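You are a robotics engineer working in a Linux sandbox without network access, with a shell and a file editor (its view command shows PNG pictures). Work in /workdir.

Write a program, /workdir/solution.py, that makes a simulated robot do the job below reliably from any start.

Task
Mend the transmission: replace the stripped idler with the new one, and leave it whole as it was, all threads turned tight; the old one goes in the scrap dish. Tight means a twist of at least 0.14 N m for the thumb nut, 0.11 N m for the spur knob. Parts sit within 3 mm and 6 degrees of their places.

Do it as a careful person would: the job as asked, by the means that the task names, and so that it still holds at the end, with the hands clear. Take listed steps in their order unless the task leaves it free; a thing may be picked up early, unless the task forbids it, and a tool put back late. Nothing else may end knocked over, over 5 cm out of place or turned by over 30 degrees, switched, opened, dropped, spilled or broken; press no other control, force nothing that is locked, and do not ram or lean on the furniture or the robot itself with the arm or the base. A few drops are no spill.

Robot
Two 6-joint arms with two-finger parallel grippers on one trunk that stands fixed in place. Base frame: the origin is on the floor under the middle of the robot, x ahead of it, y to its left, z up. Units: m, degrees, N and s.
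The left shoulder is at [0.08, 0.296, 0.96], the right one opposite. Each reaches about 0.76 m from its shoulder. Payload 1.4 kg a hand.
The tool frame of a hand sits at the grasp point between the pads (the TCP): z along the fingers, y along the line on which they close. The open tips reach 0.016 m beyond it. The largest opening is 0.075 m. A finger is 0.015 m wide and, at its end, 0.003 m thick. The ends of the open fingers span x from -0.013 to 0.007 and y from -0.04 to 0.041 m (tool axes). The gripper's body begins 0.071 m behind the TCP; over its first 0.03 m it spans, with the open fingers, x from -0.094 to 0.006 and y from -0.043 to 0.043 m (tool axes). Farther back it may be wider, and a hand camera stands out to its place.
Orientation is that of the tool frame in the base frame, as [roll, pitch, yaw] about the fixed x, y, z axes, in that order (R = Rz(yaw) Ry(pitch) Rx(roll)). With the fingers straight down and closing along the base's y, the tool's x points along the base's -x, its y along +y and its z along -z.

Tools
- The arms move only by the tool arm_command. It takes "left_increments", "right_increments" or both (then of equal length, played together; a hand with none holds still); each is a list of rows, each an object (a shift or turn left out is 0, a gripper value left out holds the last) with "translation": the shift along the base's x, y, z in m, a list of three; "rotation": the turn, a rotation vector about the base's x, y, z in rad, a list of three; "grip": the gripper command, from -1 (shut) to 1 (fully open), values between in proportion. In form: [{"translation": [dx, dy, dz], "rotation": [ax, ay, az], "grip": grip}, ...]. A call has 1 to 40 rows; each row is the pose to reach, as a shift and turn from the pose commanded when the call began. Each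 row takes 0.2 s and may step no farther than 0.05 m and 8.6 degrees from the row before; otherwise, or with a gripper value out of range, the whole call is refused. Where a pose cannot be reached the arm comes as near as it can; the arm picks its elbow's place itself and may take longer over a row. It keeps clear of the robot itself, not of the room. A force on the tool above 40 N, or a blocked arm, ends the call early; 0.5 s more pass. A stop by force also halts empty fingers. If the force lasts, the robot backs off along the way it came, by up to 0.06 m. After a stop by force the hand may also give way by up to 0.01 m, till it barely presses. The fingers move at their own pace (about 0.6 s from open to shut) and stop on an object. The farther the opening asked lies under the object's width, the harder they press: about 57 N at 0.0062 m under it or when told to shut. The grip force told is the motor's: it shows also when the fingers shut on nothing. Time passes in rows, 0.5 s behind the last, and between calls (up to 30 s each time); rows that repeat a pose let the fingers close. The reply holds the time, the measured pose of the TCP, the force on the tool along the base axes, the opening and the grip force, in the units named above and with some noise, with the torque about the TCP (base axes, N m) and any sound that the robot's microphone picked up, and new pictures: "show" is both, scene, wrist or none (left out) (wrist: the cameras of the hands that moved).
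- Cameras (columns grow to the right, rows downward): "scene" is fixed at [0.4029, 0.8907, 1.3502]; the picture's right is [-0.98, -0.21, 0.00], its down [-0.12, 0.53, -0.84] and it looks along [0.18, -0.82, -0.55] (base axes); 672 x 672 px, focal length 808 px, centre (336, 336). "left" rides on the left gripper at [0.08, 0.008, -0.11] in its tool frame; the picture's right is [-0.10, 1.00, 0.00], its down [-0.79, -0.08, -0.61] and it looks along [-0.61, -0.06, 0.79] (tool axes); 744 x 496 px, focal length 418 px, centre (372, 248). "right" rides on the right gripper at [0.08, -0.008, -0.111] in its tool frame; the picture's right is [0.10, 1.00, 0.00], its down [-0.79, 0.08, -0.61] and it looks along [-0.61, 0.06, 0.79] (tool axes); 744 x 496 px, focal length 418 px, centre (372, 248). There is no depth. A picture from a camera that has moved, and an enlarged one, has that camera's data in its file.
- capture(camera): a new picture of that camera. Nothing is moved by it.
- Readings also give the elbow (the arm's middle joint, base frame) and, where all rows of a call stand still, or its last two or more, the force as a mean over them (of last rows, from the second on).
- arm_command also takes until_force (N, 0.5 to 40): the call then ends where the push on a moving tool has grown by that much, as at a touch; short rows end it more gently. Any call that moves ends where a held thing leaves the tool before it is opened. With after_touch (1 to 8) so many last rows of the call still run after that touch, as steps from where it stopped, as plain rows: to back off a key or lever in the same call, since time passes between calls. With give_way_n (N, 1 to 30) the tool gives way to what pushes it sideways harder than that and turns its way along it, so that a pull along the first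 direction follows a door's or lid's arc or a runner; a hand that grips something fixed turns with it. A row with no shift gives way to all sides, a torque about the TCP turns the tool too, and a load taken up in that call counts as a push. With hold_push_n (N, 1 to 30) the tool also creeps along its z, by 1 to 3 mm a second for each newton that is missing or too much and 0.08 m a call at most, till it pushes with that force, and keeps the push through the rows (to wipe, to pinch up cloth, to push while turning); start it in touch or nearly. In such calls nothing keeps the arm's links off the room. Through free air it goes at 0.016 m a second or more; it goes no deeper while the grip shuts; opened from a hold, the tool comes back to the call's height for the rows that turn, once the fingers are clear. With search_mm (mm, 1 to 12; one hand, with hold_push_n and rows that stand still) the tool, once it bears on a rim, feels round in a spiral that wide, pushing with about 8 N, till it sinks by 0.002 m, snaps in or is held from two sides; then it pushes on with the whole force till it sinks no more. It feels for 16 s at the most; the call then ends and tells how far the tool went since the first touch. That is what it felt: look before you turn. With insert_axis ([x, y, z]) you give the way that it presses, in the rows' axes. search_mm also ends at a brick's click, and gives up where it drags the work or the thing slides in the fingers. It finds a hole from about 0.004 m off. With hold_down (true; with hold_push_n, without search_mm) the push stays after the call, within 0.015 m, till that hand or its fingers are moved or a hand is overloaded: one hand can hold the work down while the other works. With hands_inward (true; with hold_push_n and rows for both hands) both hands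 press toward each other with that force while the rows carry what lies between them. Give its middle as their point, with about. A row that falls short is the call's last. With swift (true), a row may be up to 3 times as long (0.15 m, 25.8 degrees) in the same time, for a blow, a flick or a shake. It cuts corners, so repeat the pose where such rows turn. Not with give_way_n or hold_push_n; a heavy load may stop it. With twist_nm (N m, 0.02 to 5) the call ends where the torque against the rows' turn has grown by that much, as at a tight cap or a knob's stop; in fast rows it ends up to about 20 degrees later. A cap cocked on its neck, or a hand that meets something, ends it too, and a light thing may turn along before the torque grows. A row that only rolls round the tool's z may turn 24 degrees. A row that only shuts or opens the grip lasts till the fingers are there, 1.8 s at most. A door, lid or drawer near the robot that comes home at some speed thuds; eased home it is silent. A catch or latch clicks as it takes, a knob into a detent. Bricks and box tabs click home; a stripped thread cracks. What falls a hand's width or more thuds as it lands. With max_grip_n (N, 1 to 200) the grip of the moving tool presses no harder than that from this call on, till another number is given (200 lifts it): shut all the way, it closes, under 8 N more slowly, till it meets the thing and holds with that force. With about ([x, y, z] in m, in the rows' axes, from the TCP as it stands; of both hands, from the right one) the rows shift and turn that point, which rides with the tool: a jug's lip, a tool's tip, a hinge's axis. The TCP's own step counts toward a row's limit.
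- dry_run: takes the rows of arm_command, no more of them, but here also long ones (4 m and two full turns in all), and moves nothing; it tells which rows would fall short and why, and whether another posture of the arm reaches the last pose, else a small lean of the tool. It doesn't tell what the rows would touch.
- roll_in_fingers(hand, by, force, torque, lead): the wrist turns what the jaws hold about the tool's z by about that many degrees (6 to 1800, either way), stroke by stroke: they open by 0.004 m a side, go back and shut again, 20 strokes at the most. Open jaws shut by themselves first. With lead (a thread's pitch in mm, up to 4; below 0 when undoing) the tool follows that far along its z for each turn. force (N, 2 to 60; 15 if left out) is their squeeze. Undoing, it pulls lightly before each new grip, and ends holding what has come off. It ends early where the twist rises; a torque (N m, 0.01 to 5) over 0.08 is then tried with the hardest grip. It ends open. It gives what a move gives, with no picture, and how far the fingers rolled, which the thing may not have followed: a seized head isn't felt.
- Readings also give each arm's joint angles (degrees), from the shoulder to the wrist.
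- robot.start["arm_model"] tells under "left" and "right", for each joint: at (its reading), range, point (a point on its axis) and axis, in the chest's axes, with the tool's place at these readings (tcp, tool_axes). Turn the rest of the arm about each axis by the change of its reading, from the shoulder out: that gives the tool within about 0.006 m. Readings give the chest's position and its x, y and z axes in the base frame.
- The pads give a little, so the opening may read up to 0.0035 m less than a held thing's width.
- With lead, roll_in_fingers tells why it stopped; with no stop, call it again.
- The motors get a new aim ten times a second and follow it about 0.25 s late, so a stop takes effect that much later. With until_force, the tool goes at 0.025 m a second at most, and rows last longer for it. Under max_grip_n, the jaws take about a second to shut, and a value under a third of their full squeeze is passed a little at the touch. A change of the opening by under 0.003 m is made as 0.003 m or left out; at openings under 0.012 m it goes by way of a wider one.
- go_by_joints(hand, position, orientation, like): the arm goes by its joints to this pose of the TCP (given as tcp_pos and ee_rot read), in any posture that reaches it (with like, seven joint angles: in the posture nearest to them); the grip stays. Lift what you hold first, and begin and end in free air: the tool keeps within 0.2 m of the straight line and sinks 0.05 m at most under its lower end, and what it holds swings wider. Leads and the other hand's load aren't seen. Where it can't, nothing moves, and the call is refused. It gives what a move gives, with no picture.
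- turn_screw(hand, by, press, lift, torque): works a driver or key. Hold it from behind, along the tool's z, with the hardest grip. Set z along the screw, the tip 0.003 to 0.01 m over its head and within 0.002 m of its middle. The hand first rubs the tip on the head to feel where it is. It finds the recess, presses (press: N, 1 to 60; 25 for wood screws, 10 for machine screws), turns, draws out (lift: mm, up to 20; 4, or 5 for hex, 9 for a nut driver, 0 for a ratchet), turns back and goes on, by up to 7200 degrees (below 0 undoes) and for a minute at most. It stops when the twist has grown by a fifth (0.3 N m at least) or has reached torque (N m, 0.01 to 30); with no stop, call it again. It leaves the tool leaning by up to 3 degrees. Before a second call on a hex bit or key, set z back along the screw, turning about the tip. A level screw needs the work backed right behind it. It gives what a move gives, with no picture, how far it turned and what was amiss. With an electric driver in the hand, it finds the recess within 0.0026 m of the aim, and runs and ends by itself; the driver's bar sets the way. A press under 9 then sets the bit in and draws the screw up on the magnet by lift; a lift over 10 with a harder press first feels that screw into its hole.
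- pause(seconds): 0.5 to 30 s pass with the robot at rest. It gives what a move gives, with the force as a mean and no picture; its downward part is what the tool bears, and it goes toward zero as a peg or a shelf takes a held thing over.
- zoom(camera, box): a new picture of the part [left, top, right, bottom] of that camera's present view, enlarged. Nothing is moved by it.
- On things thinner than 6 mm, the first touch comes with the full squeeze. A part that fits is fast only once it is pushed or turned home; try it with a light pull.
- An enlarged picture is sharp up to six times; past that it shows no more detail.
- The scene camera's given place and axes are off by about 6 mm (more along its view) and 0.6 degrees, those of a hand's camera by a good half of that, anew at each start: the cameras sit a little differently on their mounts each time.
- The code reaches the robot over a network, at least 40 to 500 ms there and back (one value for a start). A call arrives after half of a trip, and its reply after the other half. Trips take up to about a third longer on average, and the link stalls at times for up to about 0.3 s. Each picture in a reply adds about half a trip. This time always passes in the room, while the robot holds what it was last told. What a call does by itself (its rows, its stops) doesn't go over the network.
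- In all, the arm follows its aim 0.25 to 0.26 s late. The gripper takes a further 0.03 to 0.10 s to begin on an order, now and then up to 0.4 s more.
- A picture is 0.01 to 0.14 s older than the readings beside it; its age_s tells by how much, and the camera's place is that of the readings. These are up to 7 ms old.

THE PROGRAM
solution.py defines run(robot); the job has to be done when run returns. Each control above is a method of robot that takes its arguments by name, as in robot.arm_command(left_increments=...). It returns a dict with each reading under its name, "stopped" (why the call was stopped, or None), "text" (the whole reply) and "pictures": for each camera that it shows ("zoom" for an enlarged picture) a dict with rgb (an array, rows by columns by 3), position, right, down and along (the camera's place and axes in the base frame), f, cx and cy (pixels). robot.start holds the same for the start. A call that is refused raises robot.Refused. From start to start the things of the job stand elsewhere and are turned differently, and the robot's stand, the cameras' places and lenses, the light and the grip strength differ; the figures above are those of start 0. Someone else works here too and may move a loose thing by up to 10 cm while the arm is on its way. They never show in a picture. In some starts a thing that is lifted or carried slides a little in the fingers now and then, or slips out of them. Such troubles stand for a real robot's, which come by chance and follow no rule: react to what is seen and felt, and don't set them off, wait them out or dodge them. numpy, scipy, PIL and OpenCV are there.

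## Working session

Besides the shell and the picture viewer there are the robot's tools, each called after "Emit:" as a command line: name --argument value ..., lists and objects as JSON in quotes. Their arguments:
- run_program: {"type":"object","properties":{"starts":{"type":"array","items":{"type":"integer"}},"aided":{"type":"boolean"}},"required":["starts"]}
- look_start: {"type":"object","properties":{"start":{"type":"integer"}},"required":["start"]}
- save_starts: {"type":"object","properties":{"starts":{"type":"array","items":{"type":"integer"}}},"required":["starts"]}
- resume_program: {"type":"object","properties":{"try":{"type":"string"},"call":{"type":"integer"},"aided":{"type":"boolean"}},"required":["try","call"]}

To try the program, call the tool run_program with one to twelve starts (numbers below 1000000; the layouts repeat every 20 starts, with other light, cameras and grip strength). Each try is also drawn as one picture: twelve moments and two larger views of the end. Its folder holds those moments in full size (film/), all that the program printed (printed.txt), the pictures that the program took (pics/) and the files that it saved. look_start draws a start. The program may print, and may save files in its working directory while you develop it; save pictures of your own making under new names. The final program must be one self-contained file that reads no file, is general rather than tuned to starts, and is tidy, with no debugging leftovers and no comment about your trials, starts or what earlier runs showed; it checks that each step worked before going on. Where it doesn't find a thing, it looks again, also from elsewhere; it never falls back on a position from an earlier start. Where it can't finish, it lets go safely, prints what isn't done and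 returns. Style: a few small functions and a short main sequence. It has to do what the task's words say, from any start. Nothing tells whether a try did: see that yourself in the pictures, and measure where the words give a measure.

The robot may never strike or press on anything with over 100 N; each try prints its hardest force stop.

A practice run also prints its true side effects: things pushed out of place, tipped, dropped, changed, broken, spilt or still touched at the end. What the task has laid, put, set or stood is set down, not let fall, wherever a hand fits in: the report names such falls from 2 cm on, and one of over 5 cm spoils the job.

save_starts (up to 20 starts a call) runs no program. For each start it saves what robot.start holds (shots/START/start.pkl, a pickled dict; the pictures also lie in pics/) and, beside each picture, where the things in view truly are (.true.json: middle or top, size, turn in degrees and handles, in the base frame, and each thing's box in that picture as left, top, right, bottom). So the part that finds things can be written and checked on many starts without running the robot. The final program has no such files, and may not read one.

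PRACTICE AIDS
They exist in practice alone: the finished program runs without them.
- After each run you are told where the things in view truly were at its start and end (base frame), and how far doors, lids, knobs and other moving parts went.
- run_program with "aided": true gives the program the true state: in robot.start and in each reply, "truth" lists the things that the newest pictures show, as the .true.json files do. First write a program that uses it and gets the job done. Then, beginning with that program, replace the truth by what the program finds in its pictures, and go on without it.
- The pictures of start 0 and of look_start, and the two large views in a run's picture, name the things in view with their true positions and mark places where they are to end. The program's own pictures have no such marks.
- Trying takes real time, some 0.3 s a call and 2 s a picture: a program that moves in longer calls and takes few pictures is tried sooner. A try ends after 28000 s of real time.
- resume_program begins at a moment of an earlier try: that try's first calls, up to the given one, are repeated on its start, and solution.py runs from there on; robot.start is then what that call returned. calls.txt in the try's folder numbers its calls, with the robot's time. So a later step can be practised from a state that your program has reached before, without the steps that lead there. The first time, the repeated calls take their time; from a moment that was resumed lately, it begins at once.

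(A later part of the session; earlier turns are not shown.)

```bash
cd /workdir && ls && wc -l dev/*.py && cat mk.py && cat dev/vis.py
```

```text
__pycache__
dev
kin.py
mk.py
mk.sh
mont.py
old
pics
runs
shots
solution.py
start0
  164 dev/arm.py
   32 dev/armerr.py
   27 dev/ba.py
   34 dev/dbg.py
   16 dev/e1.py
   14 dev/e2.py
    8 dev/e3.py
   15 dev/e4.py
   26 dev/e5.py
   44 dev/e6.py
   13 dev/e7.py
   32 dev/f1.py
   22 dev/f2.py
   21 dev/f3.py
   22 dev/f4.py
   13 dev/fing.py
   59 dev/fitmodel.py
  397 dev/job.py
   17 dev/lagan.py
   32 dev/lib0.py
   17 dev/main0.py
   12 dev/model.py
   19 dev/parts0.py
   48 dev/pfit.py
    8 dev/pio.py
   59 dev/things.py
   67 dev/trace.py
  298 dev/vis.py
 1536 total
"""mk.py main.py [run call]: builds solution.py for development; mk.py final: the tidy one"""
import sys,pickle,glob,base64,zlib,py_compile
R=lambda f:open(f'/workdir/dev/{f}').read()
main=sys.argv[1]
body=''.join(R(f) for f in ('vis.py','things.py','arm.py','job.py'))
if main=='final':
    s=''.join(l for l in (body+R('main.py')).splitlines(True) if not l.rstrip().endswith('# dev'))
else:
    s=body+''.join(R(f) for f in main.split(','))+R('trace.py')
    if len(sys.argv)>2:
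        marks=pickle.load(open(glob.glob(f'/workdir/runs/{sys.argv[2]}*/trace.pkl')[0],'rb'))[2]
        m=[m for m in marks if m[1]==int(sys.argv[3])][-1]; print(m[:3])
        s+=f'RESUME=pickle.loads(zlib.decompress(base64.b64decode({base64.b64encode(zlib.compress(m[3]))!r})))\n'
open('/workdir/solution.py','w').write(s); py_compile.compile('/workdir/solution.py',doraise=True)
"""Replaces the stripped idler of the transmission and puts the transmission together again.

Shapes are given in mm; all else is in m. Poses are 4 x 4 matrices in the gearbox's frame, whose origin lies on the
table under the middle of the cover, with y toward the shaft and z up.
"""
import cv2
import numpy as np
from scipy.spatial.transform import Rotation

MM = 1e-3
X, Y, Z = np.eye(3)
inv, norm = np.linalg.inv, np.linalg.norm


class Mishap(Exception):
    """A step went wrong in a way that another try may mend."""


# ---------------------------------------------------------------- poses

def pose(position=(0, 0, 0), rotation=np.eye(3)):
    matrix = np.eye(4)
    matrix[:3, :3], matrix[:3, 3] = rotation, position
    return matrix


def turn(vector):
    return Rotation.from_rotvec(vector).as_matrix()


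def turn_of(matrix):
    return Rotation.from_matrix(matrix[:3, :3]).as_rotvec()


def spin(degrees):
    return pose(rotation=turn(Z * np.radians(degrees)))


def spin_of(matrix):
    return np.degrees(np.arctan2(-matrix[0, 1], matrix[1, 1]))


def apply(matrix, points):
    return np.asarray(points) @ matrix[:3, :3].T + matrix[:3, 3]


def shifted(matrix, by):
    return pose(by) @ matrix


def turned(matrix, about, degrees):
    return pose(about) @ spin(degrees) @ pose(-about) @ matrix


def gap(start, end):
    return np.r_[end[:3, 3] - start[:3, 3], turn_of(end @ inv(start))]


def moved(matrix, by):
    return pose(matrix[:3, 3] + by[:3], turn(by[3:]) @ matrix[:3, :3])


# ---------------------------------------------------------------- shapes

WOOD, GREY, BLACK, RED, BLUE, WHITE, HOLE, BRASS, SHINY = range(9)
# lightness, red against green, yellow against blue
COLOURS = np.array([(0, .2, .55), (0, 0, 0), (-1.2, 0, 0), (-.6, 1.6, .8), (-.8, -.7, -1.1),
                    (.2, 0, .05), (-1.8, 0, 0), (-.5, .3, .9), (np.nan,) * 3])
NEVER, NEAR, FAR, ALWAYS = range(4)  # from where a solid's edges can be relied on


class Prism:
    """An upright convex solid with the colours of its top and its sides."""

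    def __init__(self, outline, low, high, top, side=None, seen=ALWAYS):
        self.outline, self.low, self.high = np.array(outline) * MM, low * MM, high * MM
        self.top, self.side, self.seen = top, top if side is None else side, seen
        self.sides = np.roll(self.outline, -1, 0) - self.outline
        outward = self.sides[:, ::-1] * (1, -1) / norm(self.sides, axis=1)[:, None]
        self.normals = np.vstack([Z, -Z, np.c_[outward, np.zeros(len(outward))]])
        self.offsets = np.r_[self.high, -self.low, (outward * self.outline).sum(1)]

    def placed(self, place):
        outline = apply(place, np.c_[self.outline, np.zeros(len(self.outline))])[:, :2]
        return Prism(outline / MM, (self.low + place[2, 3]) / MM, (self.high + place[2, 3]) / MM,
                     self.top, self.side, self.seen)

    def corners(self):
        return np.vstack([np.c_[self.outline, np.full(len(self.outline), z)] for z in (self.low, self.high)])

    def covers(self, points, margin):
        """Whether any of the points lies in the solid, under it or within the margin of that."""
        return np.delete(points @ self.normals.T - self.offsets < margin, 1, axis=1).all(1).any()

    def hit(self, eye, rays):
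        """How far along each ray the solid is met, and the colour there."""
        rate = rays @ self.normals.T
        reach = (self.offsets - self.normals @ eye) / np.where(rate == 0, 1e-12, rate)
        entry = np.where(rate < 0, reach, -np.inf)
        near, far = entry.max(1), np.where(rate >= 0, reach, np.inf).min(1)
        return np.where((near < far) & (near > 0), near, np.inf), np.where(entry.argmax(1) == 0, self.top, self.side)

    def edges(self, eye, spacing):
        """Points on the rims and on the upright contours, with their directions."""
        lengths = norm(self.sides, axis=1)
        ends = np.cumsum(lengths)
        along = np.linspace(0, ends[-1], max(12, int(ends[-1] / spacing)), endpoint=False) + 1e-4
        i = np.searchsorted(ends, along)
        way = self.sides[i] / lengths[i, None]
        rim = self.outline[i] + way * (along - ends[i] + lengths[i])[:, None]
        levels = (self.high, self.low) if self.high - self.low > 0.5 * MM else (self.high,)
        rows = [np.c_[rim, np.full(len(rim), z), way, np.zeros(len(rim))] for z in levels]
        facing = self.normals[2:] @ eye > self.offsets[2:]
        heights = np.arange(self.low + spacing / 2, self.high, spacing)
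        rows += [[*corner, z, *Z] for corner in self.outline[facing != np.roll(facing, 1)] for z in heights]
        return np.vstack(rows)


SIGNS = ((1, 1), (-1, 1), (-1, -1), (1, -1))


def block(x, y, half_x, half_y, *rest, radius=0., **more):
    steps = np.linspace(0, 90, 5) if radius else [45]
    return Prism([(x + sx * (half_x - radius) + radius * np.cos(a), y + sy * (half_y - radius) + radius * np.sin(a))
                  for k, (sx, sy) in enumerate(SIGNS) for a in np.radians(np.add(steps, 90 * k))], *rest, **more)


def disc(x, y, radius, *rest, sides=32, **more):
    angles = np.linspace(0, 2 * np.pi, sides, endpoint=False)
    return Prism(np.c_[x + radius * np.cos(angles), y + radius * np.sin(angles)], *rest, **more)


def mark(x, y, radius, z, colour=SHINY, seen=NEAR, **more):
    return disc(x, y, radius, z, z + 0.02, colour, seen=seen, **more)


def cast(solids, eye, rays, ground):
    hits = [solid.hit(eye, rays) for solid in solids]
    depth, colour = np.array([h[0] for h in hits]), np.array([h[1] for h in hits])
    first = depth.argmin(0), np.arange(len(rays))
    return depth[first], np.where(np.isfinite(depth[first]), colour[first], ground)


# ---------------------------------------------------------------- pictures

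class Picture:
    def __init__(self, shot):
        self.rgb, self.f = shot['rgb'], shot['f']
        self.centre = np.array([shot['cx'], shot['cy']]) - 0.5
        axes = np.c_[shot['right'], shot['down'], shot['along']]
        self.pose = pose(shot['position'], Rotation.from_matrix(axes).as_matrix())
        smooth = cv2.GaussianBlur(self.rgb.astype(np.float32), (0, 0), 0.8)
        r, g, b = np.moveaxis(smooth / (smooth.mean(2, keepdims=True) + 20), 2, 0)
        light = np.sqrt(smooth.mean(2) / np.percentile(smooth.mean(2), 70))
        self.features = np.dstack([2.5 * light, r - g, (r + g) / 2 - b]).astype(np.float32)
        self.free = np.ones(self.rgb.shape[:2], np.uint8)

    def project(self, points):
        return self.f * points[..., :2] / np.maximum(points[..., 2:], 1e-3) + self.centre

    def rays(self, pixels):
        pixels = np.asarray(pixels, float)
        return np.concatenate([(pixels - self.centre) / self.f, np.ones_like(pixels[..., :1])], -1)

    def at_height(self, pixel, height):
        ray = self.pose[:3, :3] @ self.rays(pixel)
        return self.pose[:3, 3] + ray * (height - self.pose[2, 3]) / min(ray[2], -1e-3)

    def sample(self, image, pixels):
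        pixels = pixels.astype(np.float32)
        return cv2.remap(image, pixels[..., 0], pixels[..., 1], cv2.INTER_LINEAR, borderMode=cv2.BORDER_REPLICATE)

    def shows(self, pixels, margin=3):
        inside = ((pixels > margin) & (pixels < np.array(self.free.shape[::-1]) - margin - 1)).all(-1)
        return inside & (self.sample(self.free, pixels.reshape(1, -1, 2))[0] > 0).reshape(inside.shape)

    def hide(self, points):
        """Masks the hull of points that are given in the camera's frame."""
        hull = cv2.convexHull(np.round(self.project(points).clip(-1e4, 1e4)).astype(np.int32))
        cv2.fillConvexPoly(self.free, hull, 0)
        cv2.polylines(self.free, [hull], True, 0, int(4 + self.f / 100))

    def across(self, view, edges):
        """Where edge points appear, and the picture's direction across each."""
        at = self.project(apply(view, edges[:, :3]))
        way = self.project(apply(view, edges[:, :3] + 1e-4 * edges[:, 3:6])) - at
        return at, way[:, ::-1] * (1, -1) / (norm(way, axis=1)[:, None] + 1e-9)

    def colours(self):
        """The colour of each pixel, judged against the wood that fills most of the picture's upper half."""
        level = np.log(cv2.GaussianBlur(self.rgb.astype(np.float32), (0, 0), 1.) + 8)
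        half = len(level) // 2
        r, g, b = np.moveaxis(level - np.median(level[:half][self.free[:half] > 0], axis=0), 2, 0)
        light, red, yellow = (r + g + b) / 3, r - g, (r + g) / 2 - b
        return np.select([red > 0.45, (yellow < -0.9) & (red < -0.4), (light < -0.3) & (yellow > 0.05), light < -0.65,
                          yellow < -0.22], [RED, BLUE, BRASS, BLACK, WHITE], WOOD)


def seen_edges(picture, view, solids, ground):
    """Model edges that should show: point, direction, and the change of colour across them."""
    eye = inv(view)[:3, 3]
    pixel = norm(eye) / picture.f
    edges = np.vstack([solid.edges(eye, np.clip(5 * pixel, 0.6 * MM, 3 * MM))
                       for solid in solids if solid.seen & (NEAR if pixel < 0.2 * MM else FAR)])
    at, normal = picture.across(view, edges)
    keep = picture.shows(at)
    keep[keep] = cast(solids, eye, edges[keep, :3] - eye, ground)[0] > 0.997
    edges, at, normal = edges[keep], at[keep], normal[keep]
    before, after = (cast(solids, eye, picture.rays(at + s * normal) @ view[:3, :3], ground)[1] for s in (-1, 1))
    change = COLOURS[after] - COLOURS[before]
    return np.c_[edges, change / (norm(change, axis=1)[:, None] + 1e-9)][change.any(1)]


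def edge_strength(slopes, change):
    signed = (slopes * np.nan_to_num(change)).sum(-1)
    return np.where(np.isnan(change[..., 0]), norm(slopes, axis=-1), signed)


def match(picture, view, edges, reach):
    """For each edge point the offset in pixels of the likeliest edge in the picture, and its weight."""
    at, normal = picture.across(view, edges)
    steps = np.arange(-reach - 2, reach + 3)
    line, along = at[:, None] + steps[:, None] * normal[:, None], normal[:, None, ::-1] * (1, -1)
    profile = sum(picture.sample(picture.features, line + s * along) for s in (-1.5, 0, 1.5)) / 3
    strength = edge_strength(profile[:, 2:] - profile[:, :-2], edges[:, None, 6:])
    left, mid, right = strength[:, :-2], strength[:, 1:-1], strength[:, 2:]
    merit = np.where((mid >= left) & (mid > right), mid, 0) * np.exp(-(steps[2:-2] / reach) ** 2)
    best = np.arange(len(edges)), merit.argmax(1)
    left, mid, right = left[best], mid[best], right[best]
    offset = steps[2:-2][best[1]] + np.clip((right - left) / (2 * (2 * mid - left - right) + 1e-9), -1, 1)
    return at, normal, offset, np.clip((mid - 0.03) / 0.08, 0, 1) * (merit[best] > 0) * picture.shows(at)


def best_shift(picture, view, edges, reach):
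    """Turns the camera to the shift of the picture at which the model's edges match best; gives the score too."""
    if len(edges) < 20:
        return -1, view
    at, normal = picture.across(view, edges)
    step = max(1., reach / 16)
    smooth = cv2.GaussianBlur(picture.features, (0, 0), step)
    line = np.arange(-reach, reach + 1, step)
    shifts = np.stack(np.meshgrid(line, line), -1).reshape(-1, 2)
    pick = slice(None, None, 1 + len(at) // 300)
    before, after = (picture.sample(smooth, (at + s * step * normal)[pick, None] + shifts) for s in (-1, 1))
    score = np.tanh(edge_strength(after - before, edges[pick, None, 6:]) / 0.3).mean(0)
    shift = shifts[(score - 0.03 * (norm(shifts, axis=1) / reach) ** 2).argmax()]
    old, new = picture.rays([at.mean(0), at.mean(0) + shift])
    return score.max(), pose(rotation=turn(np.cross(old, new) / norm(old) / norm(new))) @ view


def fit(picture, edges_from, guesses, pivot, spread, search):
    """The pose of a model in the camera's frame, and the share of its edges that were found.

    spread is how far a guess may be off (m, and rad about the pivot); search is the same in pixels.
    """
    starts = [(*best_shift(picture, guess, edges_from(guess), search), guess) for guess in guesses]
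    _, view, guess = max(starts, key=lambda start: start[0])
    prior = np.diag(np.repeat(spread, 3) ** -2.)
    for reach in (10, 10, 7, 5, 4, 3, 3):
        if reach in (10, 4):
            edges = edges_from(view)
        if len(edges) < 20:
            return guess, 0.
        at, normal, offset, weight = match(picture, view, edges, reach)
        points, centre = apply(view, edges[:, :3]), apply(view, pivot)
        rate = np.c_[normal, -(normal * points[:, :2]).sum(1) / points[:, 2]] * (picture.f / points[:, 2:])
        rate = np.c_[rate, np.cross(points - centre, rate)]
        drift = np.r_[centre - apply(guess, pivot), turn_of(view @ inv(guess))]
        step = np.zeros(6)
        for scale in (reach, reach / 2, reach / 3, reach / 4):
            trust = 0.1 * weight / (1 + ((offset - rate @ step) / scale) ** 2) ** 2
            step = np.linalg.solve(rate.T * trust @ rate + prior, rate.T @ (trust * offset) - prior @ drift)
        view = pose(centre + step[:3], turn(step[3:])) @ pose(-centre) @ view
    return view, np.mean((weight > 0.3) & (abs(offset - rate @ step) < 1.5))


def locate(picture, solids, guesses, spread, search, ground=WOOD):
    """Fits solids to the picture from guesses at their pose, which may be off sideways by search (m)."""
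    pivot = Z * max(solid.high for solid in solids) * 0.7
    views = [inv(picture.pose) @ guess for guess in guesses]
    view, share = fit(picture, lambda view: seen_edges(picture, view, solids, ground), views, pivot, spread,
                      search * picture.f / norm(apply(views[0], pivot)))
    trace('locate', picture=picture, solids=solids, guesses=guesses, view=view, share=share, pivot=pivot, spread=spread, search=search, ground=ground)  # dev
    return picture.pose @ view, share


def blobs(picture, colour, height, radius, on_wood=True):
    """Points of the table above which a patch of about this colour and size shows."""
    colours, seen, kernel = picture.colours(), picture.free > 0, np.ones((5, 5))
    mask = cv2.morphologyEx(((colours == colour) & seen).astype(np.uint8), cv2.MORPH_CLOSE, kernel)
    count, labels, stats, middles = cv2.connectedComponentsWithStats(mask)
    for label in range(1, count):
        point = picture.at_height(middles[label], height)
        depth = apply(inv(picture.pose), point)[2]
        if depth < 0.6 and 0.1 < stats[label, cv2.CC_STAT_AREA] * (depth / picture.f / radius) ** 2 / np.pi < 2.5:
            ring = (cv2.dilate((labels == label).astype(np.uint8), kernel, iterations=3) > mask) & seen
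            if not on_wood or 2 * np.isin(colours[ring], (WOOD, BRASS)).sum() > ring.sum():
                yield point * (1, 1, 0)
```

```bash
cd /workdir && cat dev/things.py dev/arm.py
```

```text
# ---------------------------------------------------------------- the things

BASE = [block(0, -2, 45.7, 103.7, 0, 7.5, GREY, WOOD), block(0, -5, 39.5, 26.6, 9, 15.8, RED),
        block(0, -5, 27.2, 52.7, 9.3, 24.5, BLACK, radius=6.5), block(0, 0, 9.7, 79.6, 9.3, 24.5, BLACK),
        *(mark(35 * a, 93 * b - 2, 1.5, 10.8, HOLE, ALWAYS, sides=12) for a, b in SIGNS),
        *(disc(0, y, radius, 24, top, SHINY, sides=12, seen=NEVER)
          for y, radius, top in ((70, 3, 56), (-70, 3, 56), (30, 7.5, 49), (30, 5.5, 59), (30, 3, 73))),
        disc(0, -29, 23, 22, 32.2, BRASS, sides=16, seen=NEVER), disc(0, -29, 10, 32, 41.2, BRASS, sides=12, seen=NEVER)]
DISH = [block(0, 0, 45, 60, 0, 25, RED, radius=8)]


def idler_shape(colour):
    return [disc(0, 0, 14.2, 0, 10, colour, seen=FAR), disc(0, 0, 7.5, 10, 18.9, colour, seen=FAR),
            mark(0, 0, 7.1, 18.94), mark(0, 0, 5.54, 18.97), mark(0, 0, 3.1, 19, HOLE, ALWAYS)]


class Thing:
    """A shape about the middle of its foot, the turn after which it is the same again, and where it was last."""

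    def __init__(self, name, solids, colour, period=0):
        self.name, self.solids, self.colour, self.period = name, solids, colour, period
        self.corners = np.vstack([solid.corners() for solid in solids])
        self.radius, self.height = norm(self.corners[:, :2], axis=1).max(), self.corners[:, 2].max()
        self.fitted, self.place = False, None

    def placed(self):
        return [solid.placed(self.place) for solid in self.solids]

    def spins(self, place):
        return [place @ spin(angle) for angle in range(0, self.period or 1, 12)]


class Part(Thing):
    """A part with its seat, the height at which its foot meets the post there, and how it is held."""

    def __init__(self, name, solids, colour, seat, post, grasp, width, yaws, period=0, threaded=False, fitted=True):
        super().__init__(name, solids, colour, period)
        self.seat, self.post, self.yaws, self.threaded = pose(np.array(seat) * MM), post * MM, yaws, threaded
        self.grasp, self.width, self.opening = grasp * MM * Z, width * MM, min((width + 14) * MM, 75 * MM)
        self.fitted, self.place = fitted, self.seat if fitted else None


def make_parts():
    around, along = range(-90, 46, 15), (-90, -80, 90)
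    knob = [disc(0, 0, 11.6, 0, 11.5, RED, seen=FAR), disc(0, 0, 8.4, 11.5, 14, RED, seen=FAR),
            mark(0, 0, 11.2, 11.5), mark(0, 0, 8.4, 14)]
    spur = [disc(0, 0, 22.3, 0, 6, BLUE, seen=FAR), disc(0, 0, 10, 6, 13.9, BLUE, seen=FAR),
            mark(0, 0, 17.6, 6), mark(0, 0, 9.5, 13.97, BLUE), mark(0, 0, 6.06, 14, HOLE, sides=6)]
    nut = [disc(0, 0, 9.5, 4.3, 14.9, WHITE, WOOD, seen=FAR), mark(0, 0, 9.25, 14.97), mark(0, 0, 3.25, 15, HOLE, ALWAYS)]
    cover = [block(0, -5, 27.2, 52.7, 0.5, 20.1, BLACK, radius=6.5), block(0, 0, 9.7, 79.6, 0.5, 21, BLACK)]
    return [Part('spur knob', knob, RED, (0, 30, 63), 73, 8, 22.8, around, threaded=True),
            Part('spur gear', spur, BLUE, (0, 30, 49), 59, 14, 18.3, (-60, -45, -30, -15, 0), period=60),
            Part('near thumb nut', nut, WHITE, (0, 70, 46), 56, 10, 19, around, threaded=True),
            Part('far thumb nut', nut, WHITE, (0, -70, 46), 56, 10, 19, around, threaded=True),
            Part('cover', cover, BLACK, (0, 0, 25), 56, 13, 54.7, (-90, 90), period=360),
            Part('stripped idler', idler_shape(BRASS), BRASS, (0, 7, 22.2), 39, 18, 14, along),
            Part('new idler', idler_shape(WHITE), WHITE, (0, 7, 22.2), 39, 18, 14, along, fitted=False)]


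# ---------------------------------------------------------------- the arm

TABLE = 0.74  # a first guess at the table's height; the gearbox gives the true one
OPEN = 0.075
GRASP = np.array([-0.5, 0, 10.5]) * MM  # the middle of the pads' ends, in the tool's axes
# A finger's contour as its camera sees it, and its root, in the tool's axes with y counted from the pad.
FINGER = np.array([(-31, 0, -18.8), (-24.5, 0, -8.5), (-19, 0, .3), (-9.5, 0, 11.6), (-5, 0, 15.8), (5, 0, 16),
                   (5, 3.1, 16), (5, 7.5, -9), (5, 13.8, -25.6), (5, 20.4, -42)]) * MM
ROOT = np.array([(-60, 0, -60), (5, 26, -58)]) * MM
BODY = np.array([(x, y, -55) for x in (-94, -69, -44, -19, 6) for y in range(-90, 91, 15)]) * MM
CAMERA = np.array([(x, y, -90) for x in range(20, 111, 15) for y in range(-30, 31, 15)]) * MM


def hand_at(point, yaw, lean):
    """The tool's pose with its pads on a point, its fingers leaning forward about their closing line."""
    axes = turn(Z * np.radians(yaw)) @ turn(Y * np.radians(180 - lean))
    return pose(point - axes @ GRASP, axes)


def finger_edges(width):
    rows = []
    for side in (-1, 1):
        line = (FINGER + Y * width / 2) * (1, side, 1)
        for a, b in zip(line, line[1:]):
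            count = int(norm(b - a) / (0.8 * MM))
            rows += [[*(a + (b - a) * (i + .5) / count), *(side * (b - a) / norm(b - a)), 1, 0, 0] for i in range(count)]
    return np.array(rows)


class Arm:
    """One arm, with what its camera has shown of the joints' errors. Its poses are true ones, not readings."""

    def __init__(self, robot, side):
        self.robot, self.side = robot, side
        model, chest = robot.start['arm_model'][side], np.array(robot.start['chest position'])
        self.joints = [i for i, axis in enumerate(model['axis']) if any(axis)]
        self.rest, self.limits = (np.radians(model[key])[self.joints] for key in ('at', 'range'))
        self.points, self.axes = np.array(model['point'])[self.joints] + chest, np.array(model['axis'])[self.joints]
        self.rest_pose = pose(model['tcp'] + chest, Rotation.from_matrix(np.transpose(model['tool_axes'])).as_matrix())
        self.errors, self.box, self.knows_box = np.zeros(6), pose(TABLE * Z), False
        self.doubt = np.diag(np.r_[np.full(6, 0.03), 0.05, 0.05, 0.02, 0.1] ** 2)
        self.part, self.held, self.lean = None, None, 0
        self.note(robot.start)
        self.command, self.aim = self.read, self.tool
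        picture = Picture(robot.start['pictures'][side])
        self.f, self.size = picture.f, np.array(picture.free.shape[::-1])
        self.lens, self.knows_lens = inv(self.read) @ picture.pose, False
        self.find_lens(picture)

    def note(self, reply):
        self.reply = reply  # dev
        read = {key[len(self.side) + 1:]: value for key, value in reply.items() if key.startswith(self.side)}
        self.read = pose(read['tcp_pos'], Rotation.from_euler('xyz', read['ee_rot'], degrees=True).as_matrix())
        self.angles = np.radians(read['joint angles'])[self.joints]
        self.width, self.twist = read['grip_width'], read['ft_torque'][2]

    def forward(self, angles):
        """The tool's pose in the base frame at these joint angles, and how it moves with each."""
        chain, points, axes = np.eye(4), [], []
        for point, axis, angle in zip(self.points, self.axes, angles - self.rest):
            points.append(apply(chain, point))
            axes.append(chain[:3, :3] @ axis)
            chain = chain @ pose(point, turn(axis * angle)) @ pose(-point)
        tool = chain @ self.rest_pose
        return tool, np.c_[np.cross(axes, tool[:3, 3] - points), axes].T

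    def solve(self, target):
        """Joint angles for a pose, and whether they reach it with a bent elbow and room at each joint."""
        angles, scale = self.rest.copy(), np.repeat([1, 0.2], 3)
        for _ in range(20):
            tool, rate = self.forward(angles)
            miss, rate = gap(tool, self.box @ target) * scale, rate * scale[:, None]
            if norm(miss) < 1e-4:
                break
            step = np.linalg.solve(rate.T @ rate + 1e-4 * np.eye(6), rate.T @ miss)
            angles = np.clip(angles + step / max(1, 2 * abs(step).max()), *self.limits.T)
        room = np.minimum(angles - self.errors - self.limits[:, 0], self.limits[:, 1] - angles + self.errors)
        return angles, norm(miss) < 1e-3 and room.min() > np.radians(5) and angles[2] > np.radians(42)

    def reaches(self, *targets):
        return all(self.solve(target)[1] for target in targets)

    @property
    def tool(self):
        return inv(self.box) @ self.forward(self.angles + self.errors)[0] @ inv(self.forward(self.angles)[0]) @ self.read

    @property
    def load(self):
        return self.tool @ self.held

    def order(self, target):
        """The pose to command so that the tool truly gets to the target."""
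        angles = self.solve(target)[0]
        return self.forward(angles - self.errors)[0] @ inv(self.forward(angles)[0]) @ self.box @ target

    def go(self, *steps, speed=1., **options):
        """Runs through steps, each a pose for the tool or an opening of the jaws."""
        rows, last = [], self.command
        for step in steps:
            if np.ndim(step):
                way, self.aim = gap(last, self.order(step)), step
                count = int(max(norm(way[:3]) / 0.04, norm(way[3:]) / 0.145) / speed) + 1
                rows += [(moved(last, way * (i + 1) / count), {}) for i in range(count)]
                last = rows[-1][0]
            else:
                rows.append((last, {'grip': 2 * step / OPEN - 1}))
        for first in range(0, len(rows), 40):
            batch = [(gap(self.command, at), more) for at, more in rows[first:first + 40]]
            increments = [{'translation': way[:3].tolist(), 'rotation': way[3:].tolist(), **more} for way, more in batch]
            reply = self.robot.arm_command(**{self.side + '_increments': increments}, **options)
            self.note(reply)
            self.command = moved(self.command, batch[-1][0])
            if reply['stopped']:
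                self.command, self.aim = self.read, self.tool
                raise Mishap(f'the {self.side} arm was stopped: {reply["stopped"]}')
        if self.part and self.width < 0.6 * self.part.width:
            raise Mishap(f'the {self.part.name} is not in the fingers')

    def settle(self, target, within=MM, tries=6, axes=(1, 1, 1)):
        """Nudges the aim until the tool is at the target despite sag and friction."""
        for _ in range(tries):
            miss = gap(self.tool, target) * (*axes, 1, 1, 1)
            if norm(miss * np.repeat([1, 0.04], 3)) < within:
                break
            self.go(moved(self.aim, 0.8 * miss))

    def look(self, around=None, radius=None):
        """A picture from the hand's camera, enlarged around a point if one is given, with the hand masked."""
        if around is None:
            reply = self.robot.capture(camera=self.side)
        else:
            point = apply(inv(self.tool @ self.lens), around)
            half = self.size * np.clip(self.f * radius / point[2] / self.size[1], 1 / 12, 1 / 2)
            middle = np.clip(self.f * point[:2] / point[2] + self.size / 2, half, self.size - half)
            reply = self.robot.zoom(camera=self.side, box=np.r_[middle - half, middle + half].round().astype(int).tolist())
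        picture = Picture(next(iter(reply['pictures'].values())))
        if around is None and not self.knows_lens:
            self.find_lens(picture)
        picture.pose = self.tool @ self.lens
        picture.hide(apply(inv(self.lens), BODY))
        for side in (-1, 1):
            picture.hide(apply(inv(self.lens), (np.vstack([FINGER, ROOT]) + Y * self.width / 2) * (1, side, 1)))
        return picture

    def find_lens(self, picture):
        """Learns from the fingers' contours where the camera truly sits on the hand."""
        view, share = fit(picture, lambda view: finger_edges(self.width), [inv(self.lens)], GRASP, (4 * MM, 0.001), 40)
        if share > 0.8:
            self.lens, self.knows_lens = inv(view), True

    def learn(self, seen):
        """Updates the joints' errors and the gearbox's pose from where the gearbox seems to be."""
        tool = self.box @ self.tool
        miss = gap(tool, self.box @ inv(seen) @ self.tool)
        rate = np.zeros((6, 10))
        rate[:, :6] = self.forward(self.angles + self.errors)[1]
        rate[:3, 6:9], rate[:, 9] = -np.eye(3), -np.r_[np.cross(Z, (tool - self.box)[:3, 3]), Z]
        doubt = self.doubt + np.diag(np.r_[np.full(6, 0.003), np.zeros(4)] ** 2)
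        gain = doubt @ rate.T @ inv(rate @ doubt @ rate.T + np.diag(np.repeat([0.2 * MM, 0.002], 3) ** 2))
        step, self.doubt = gain @ miss, doubt - gain @ rate @ doubt
        self.errors, self.box = self.errors + step[:6], moved(self.box, np.r_[step[6:9], Z * step[9]])
        self.knows_box = True
```

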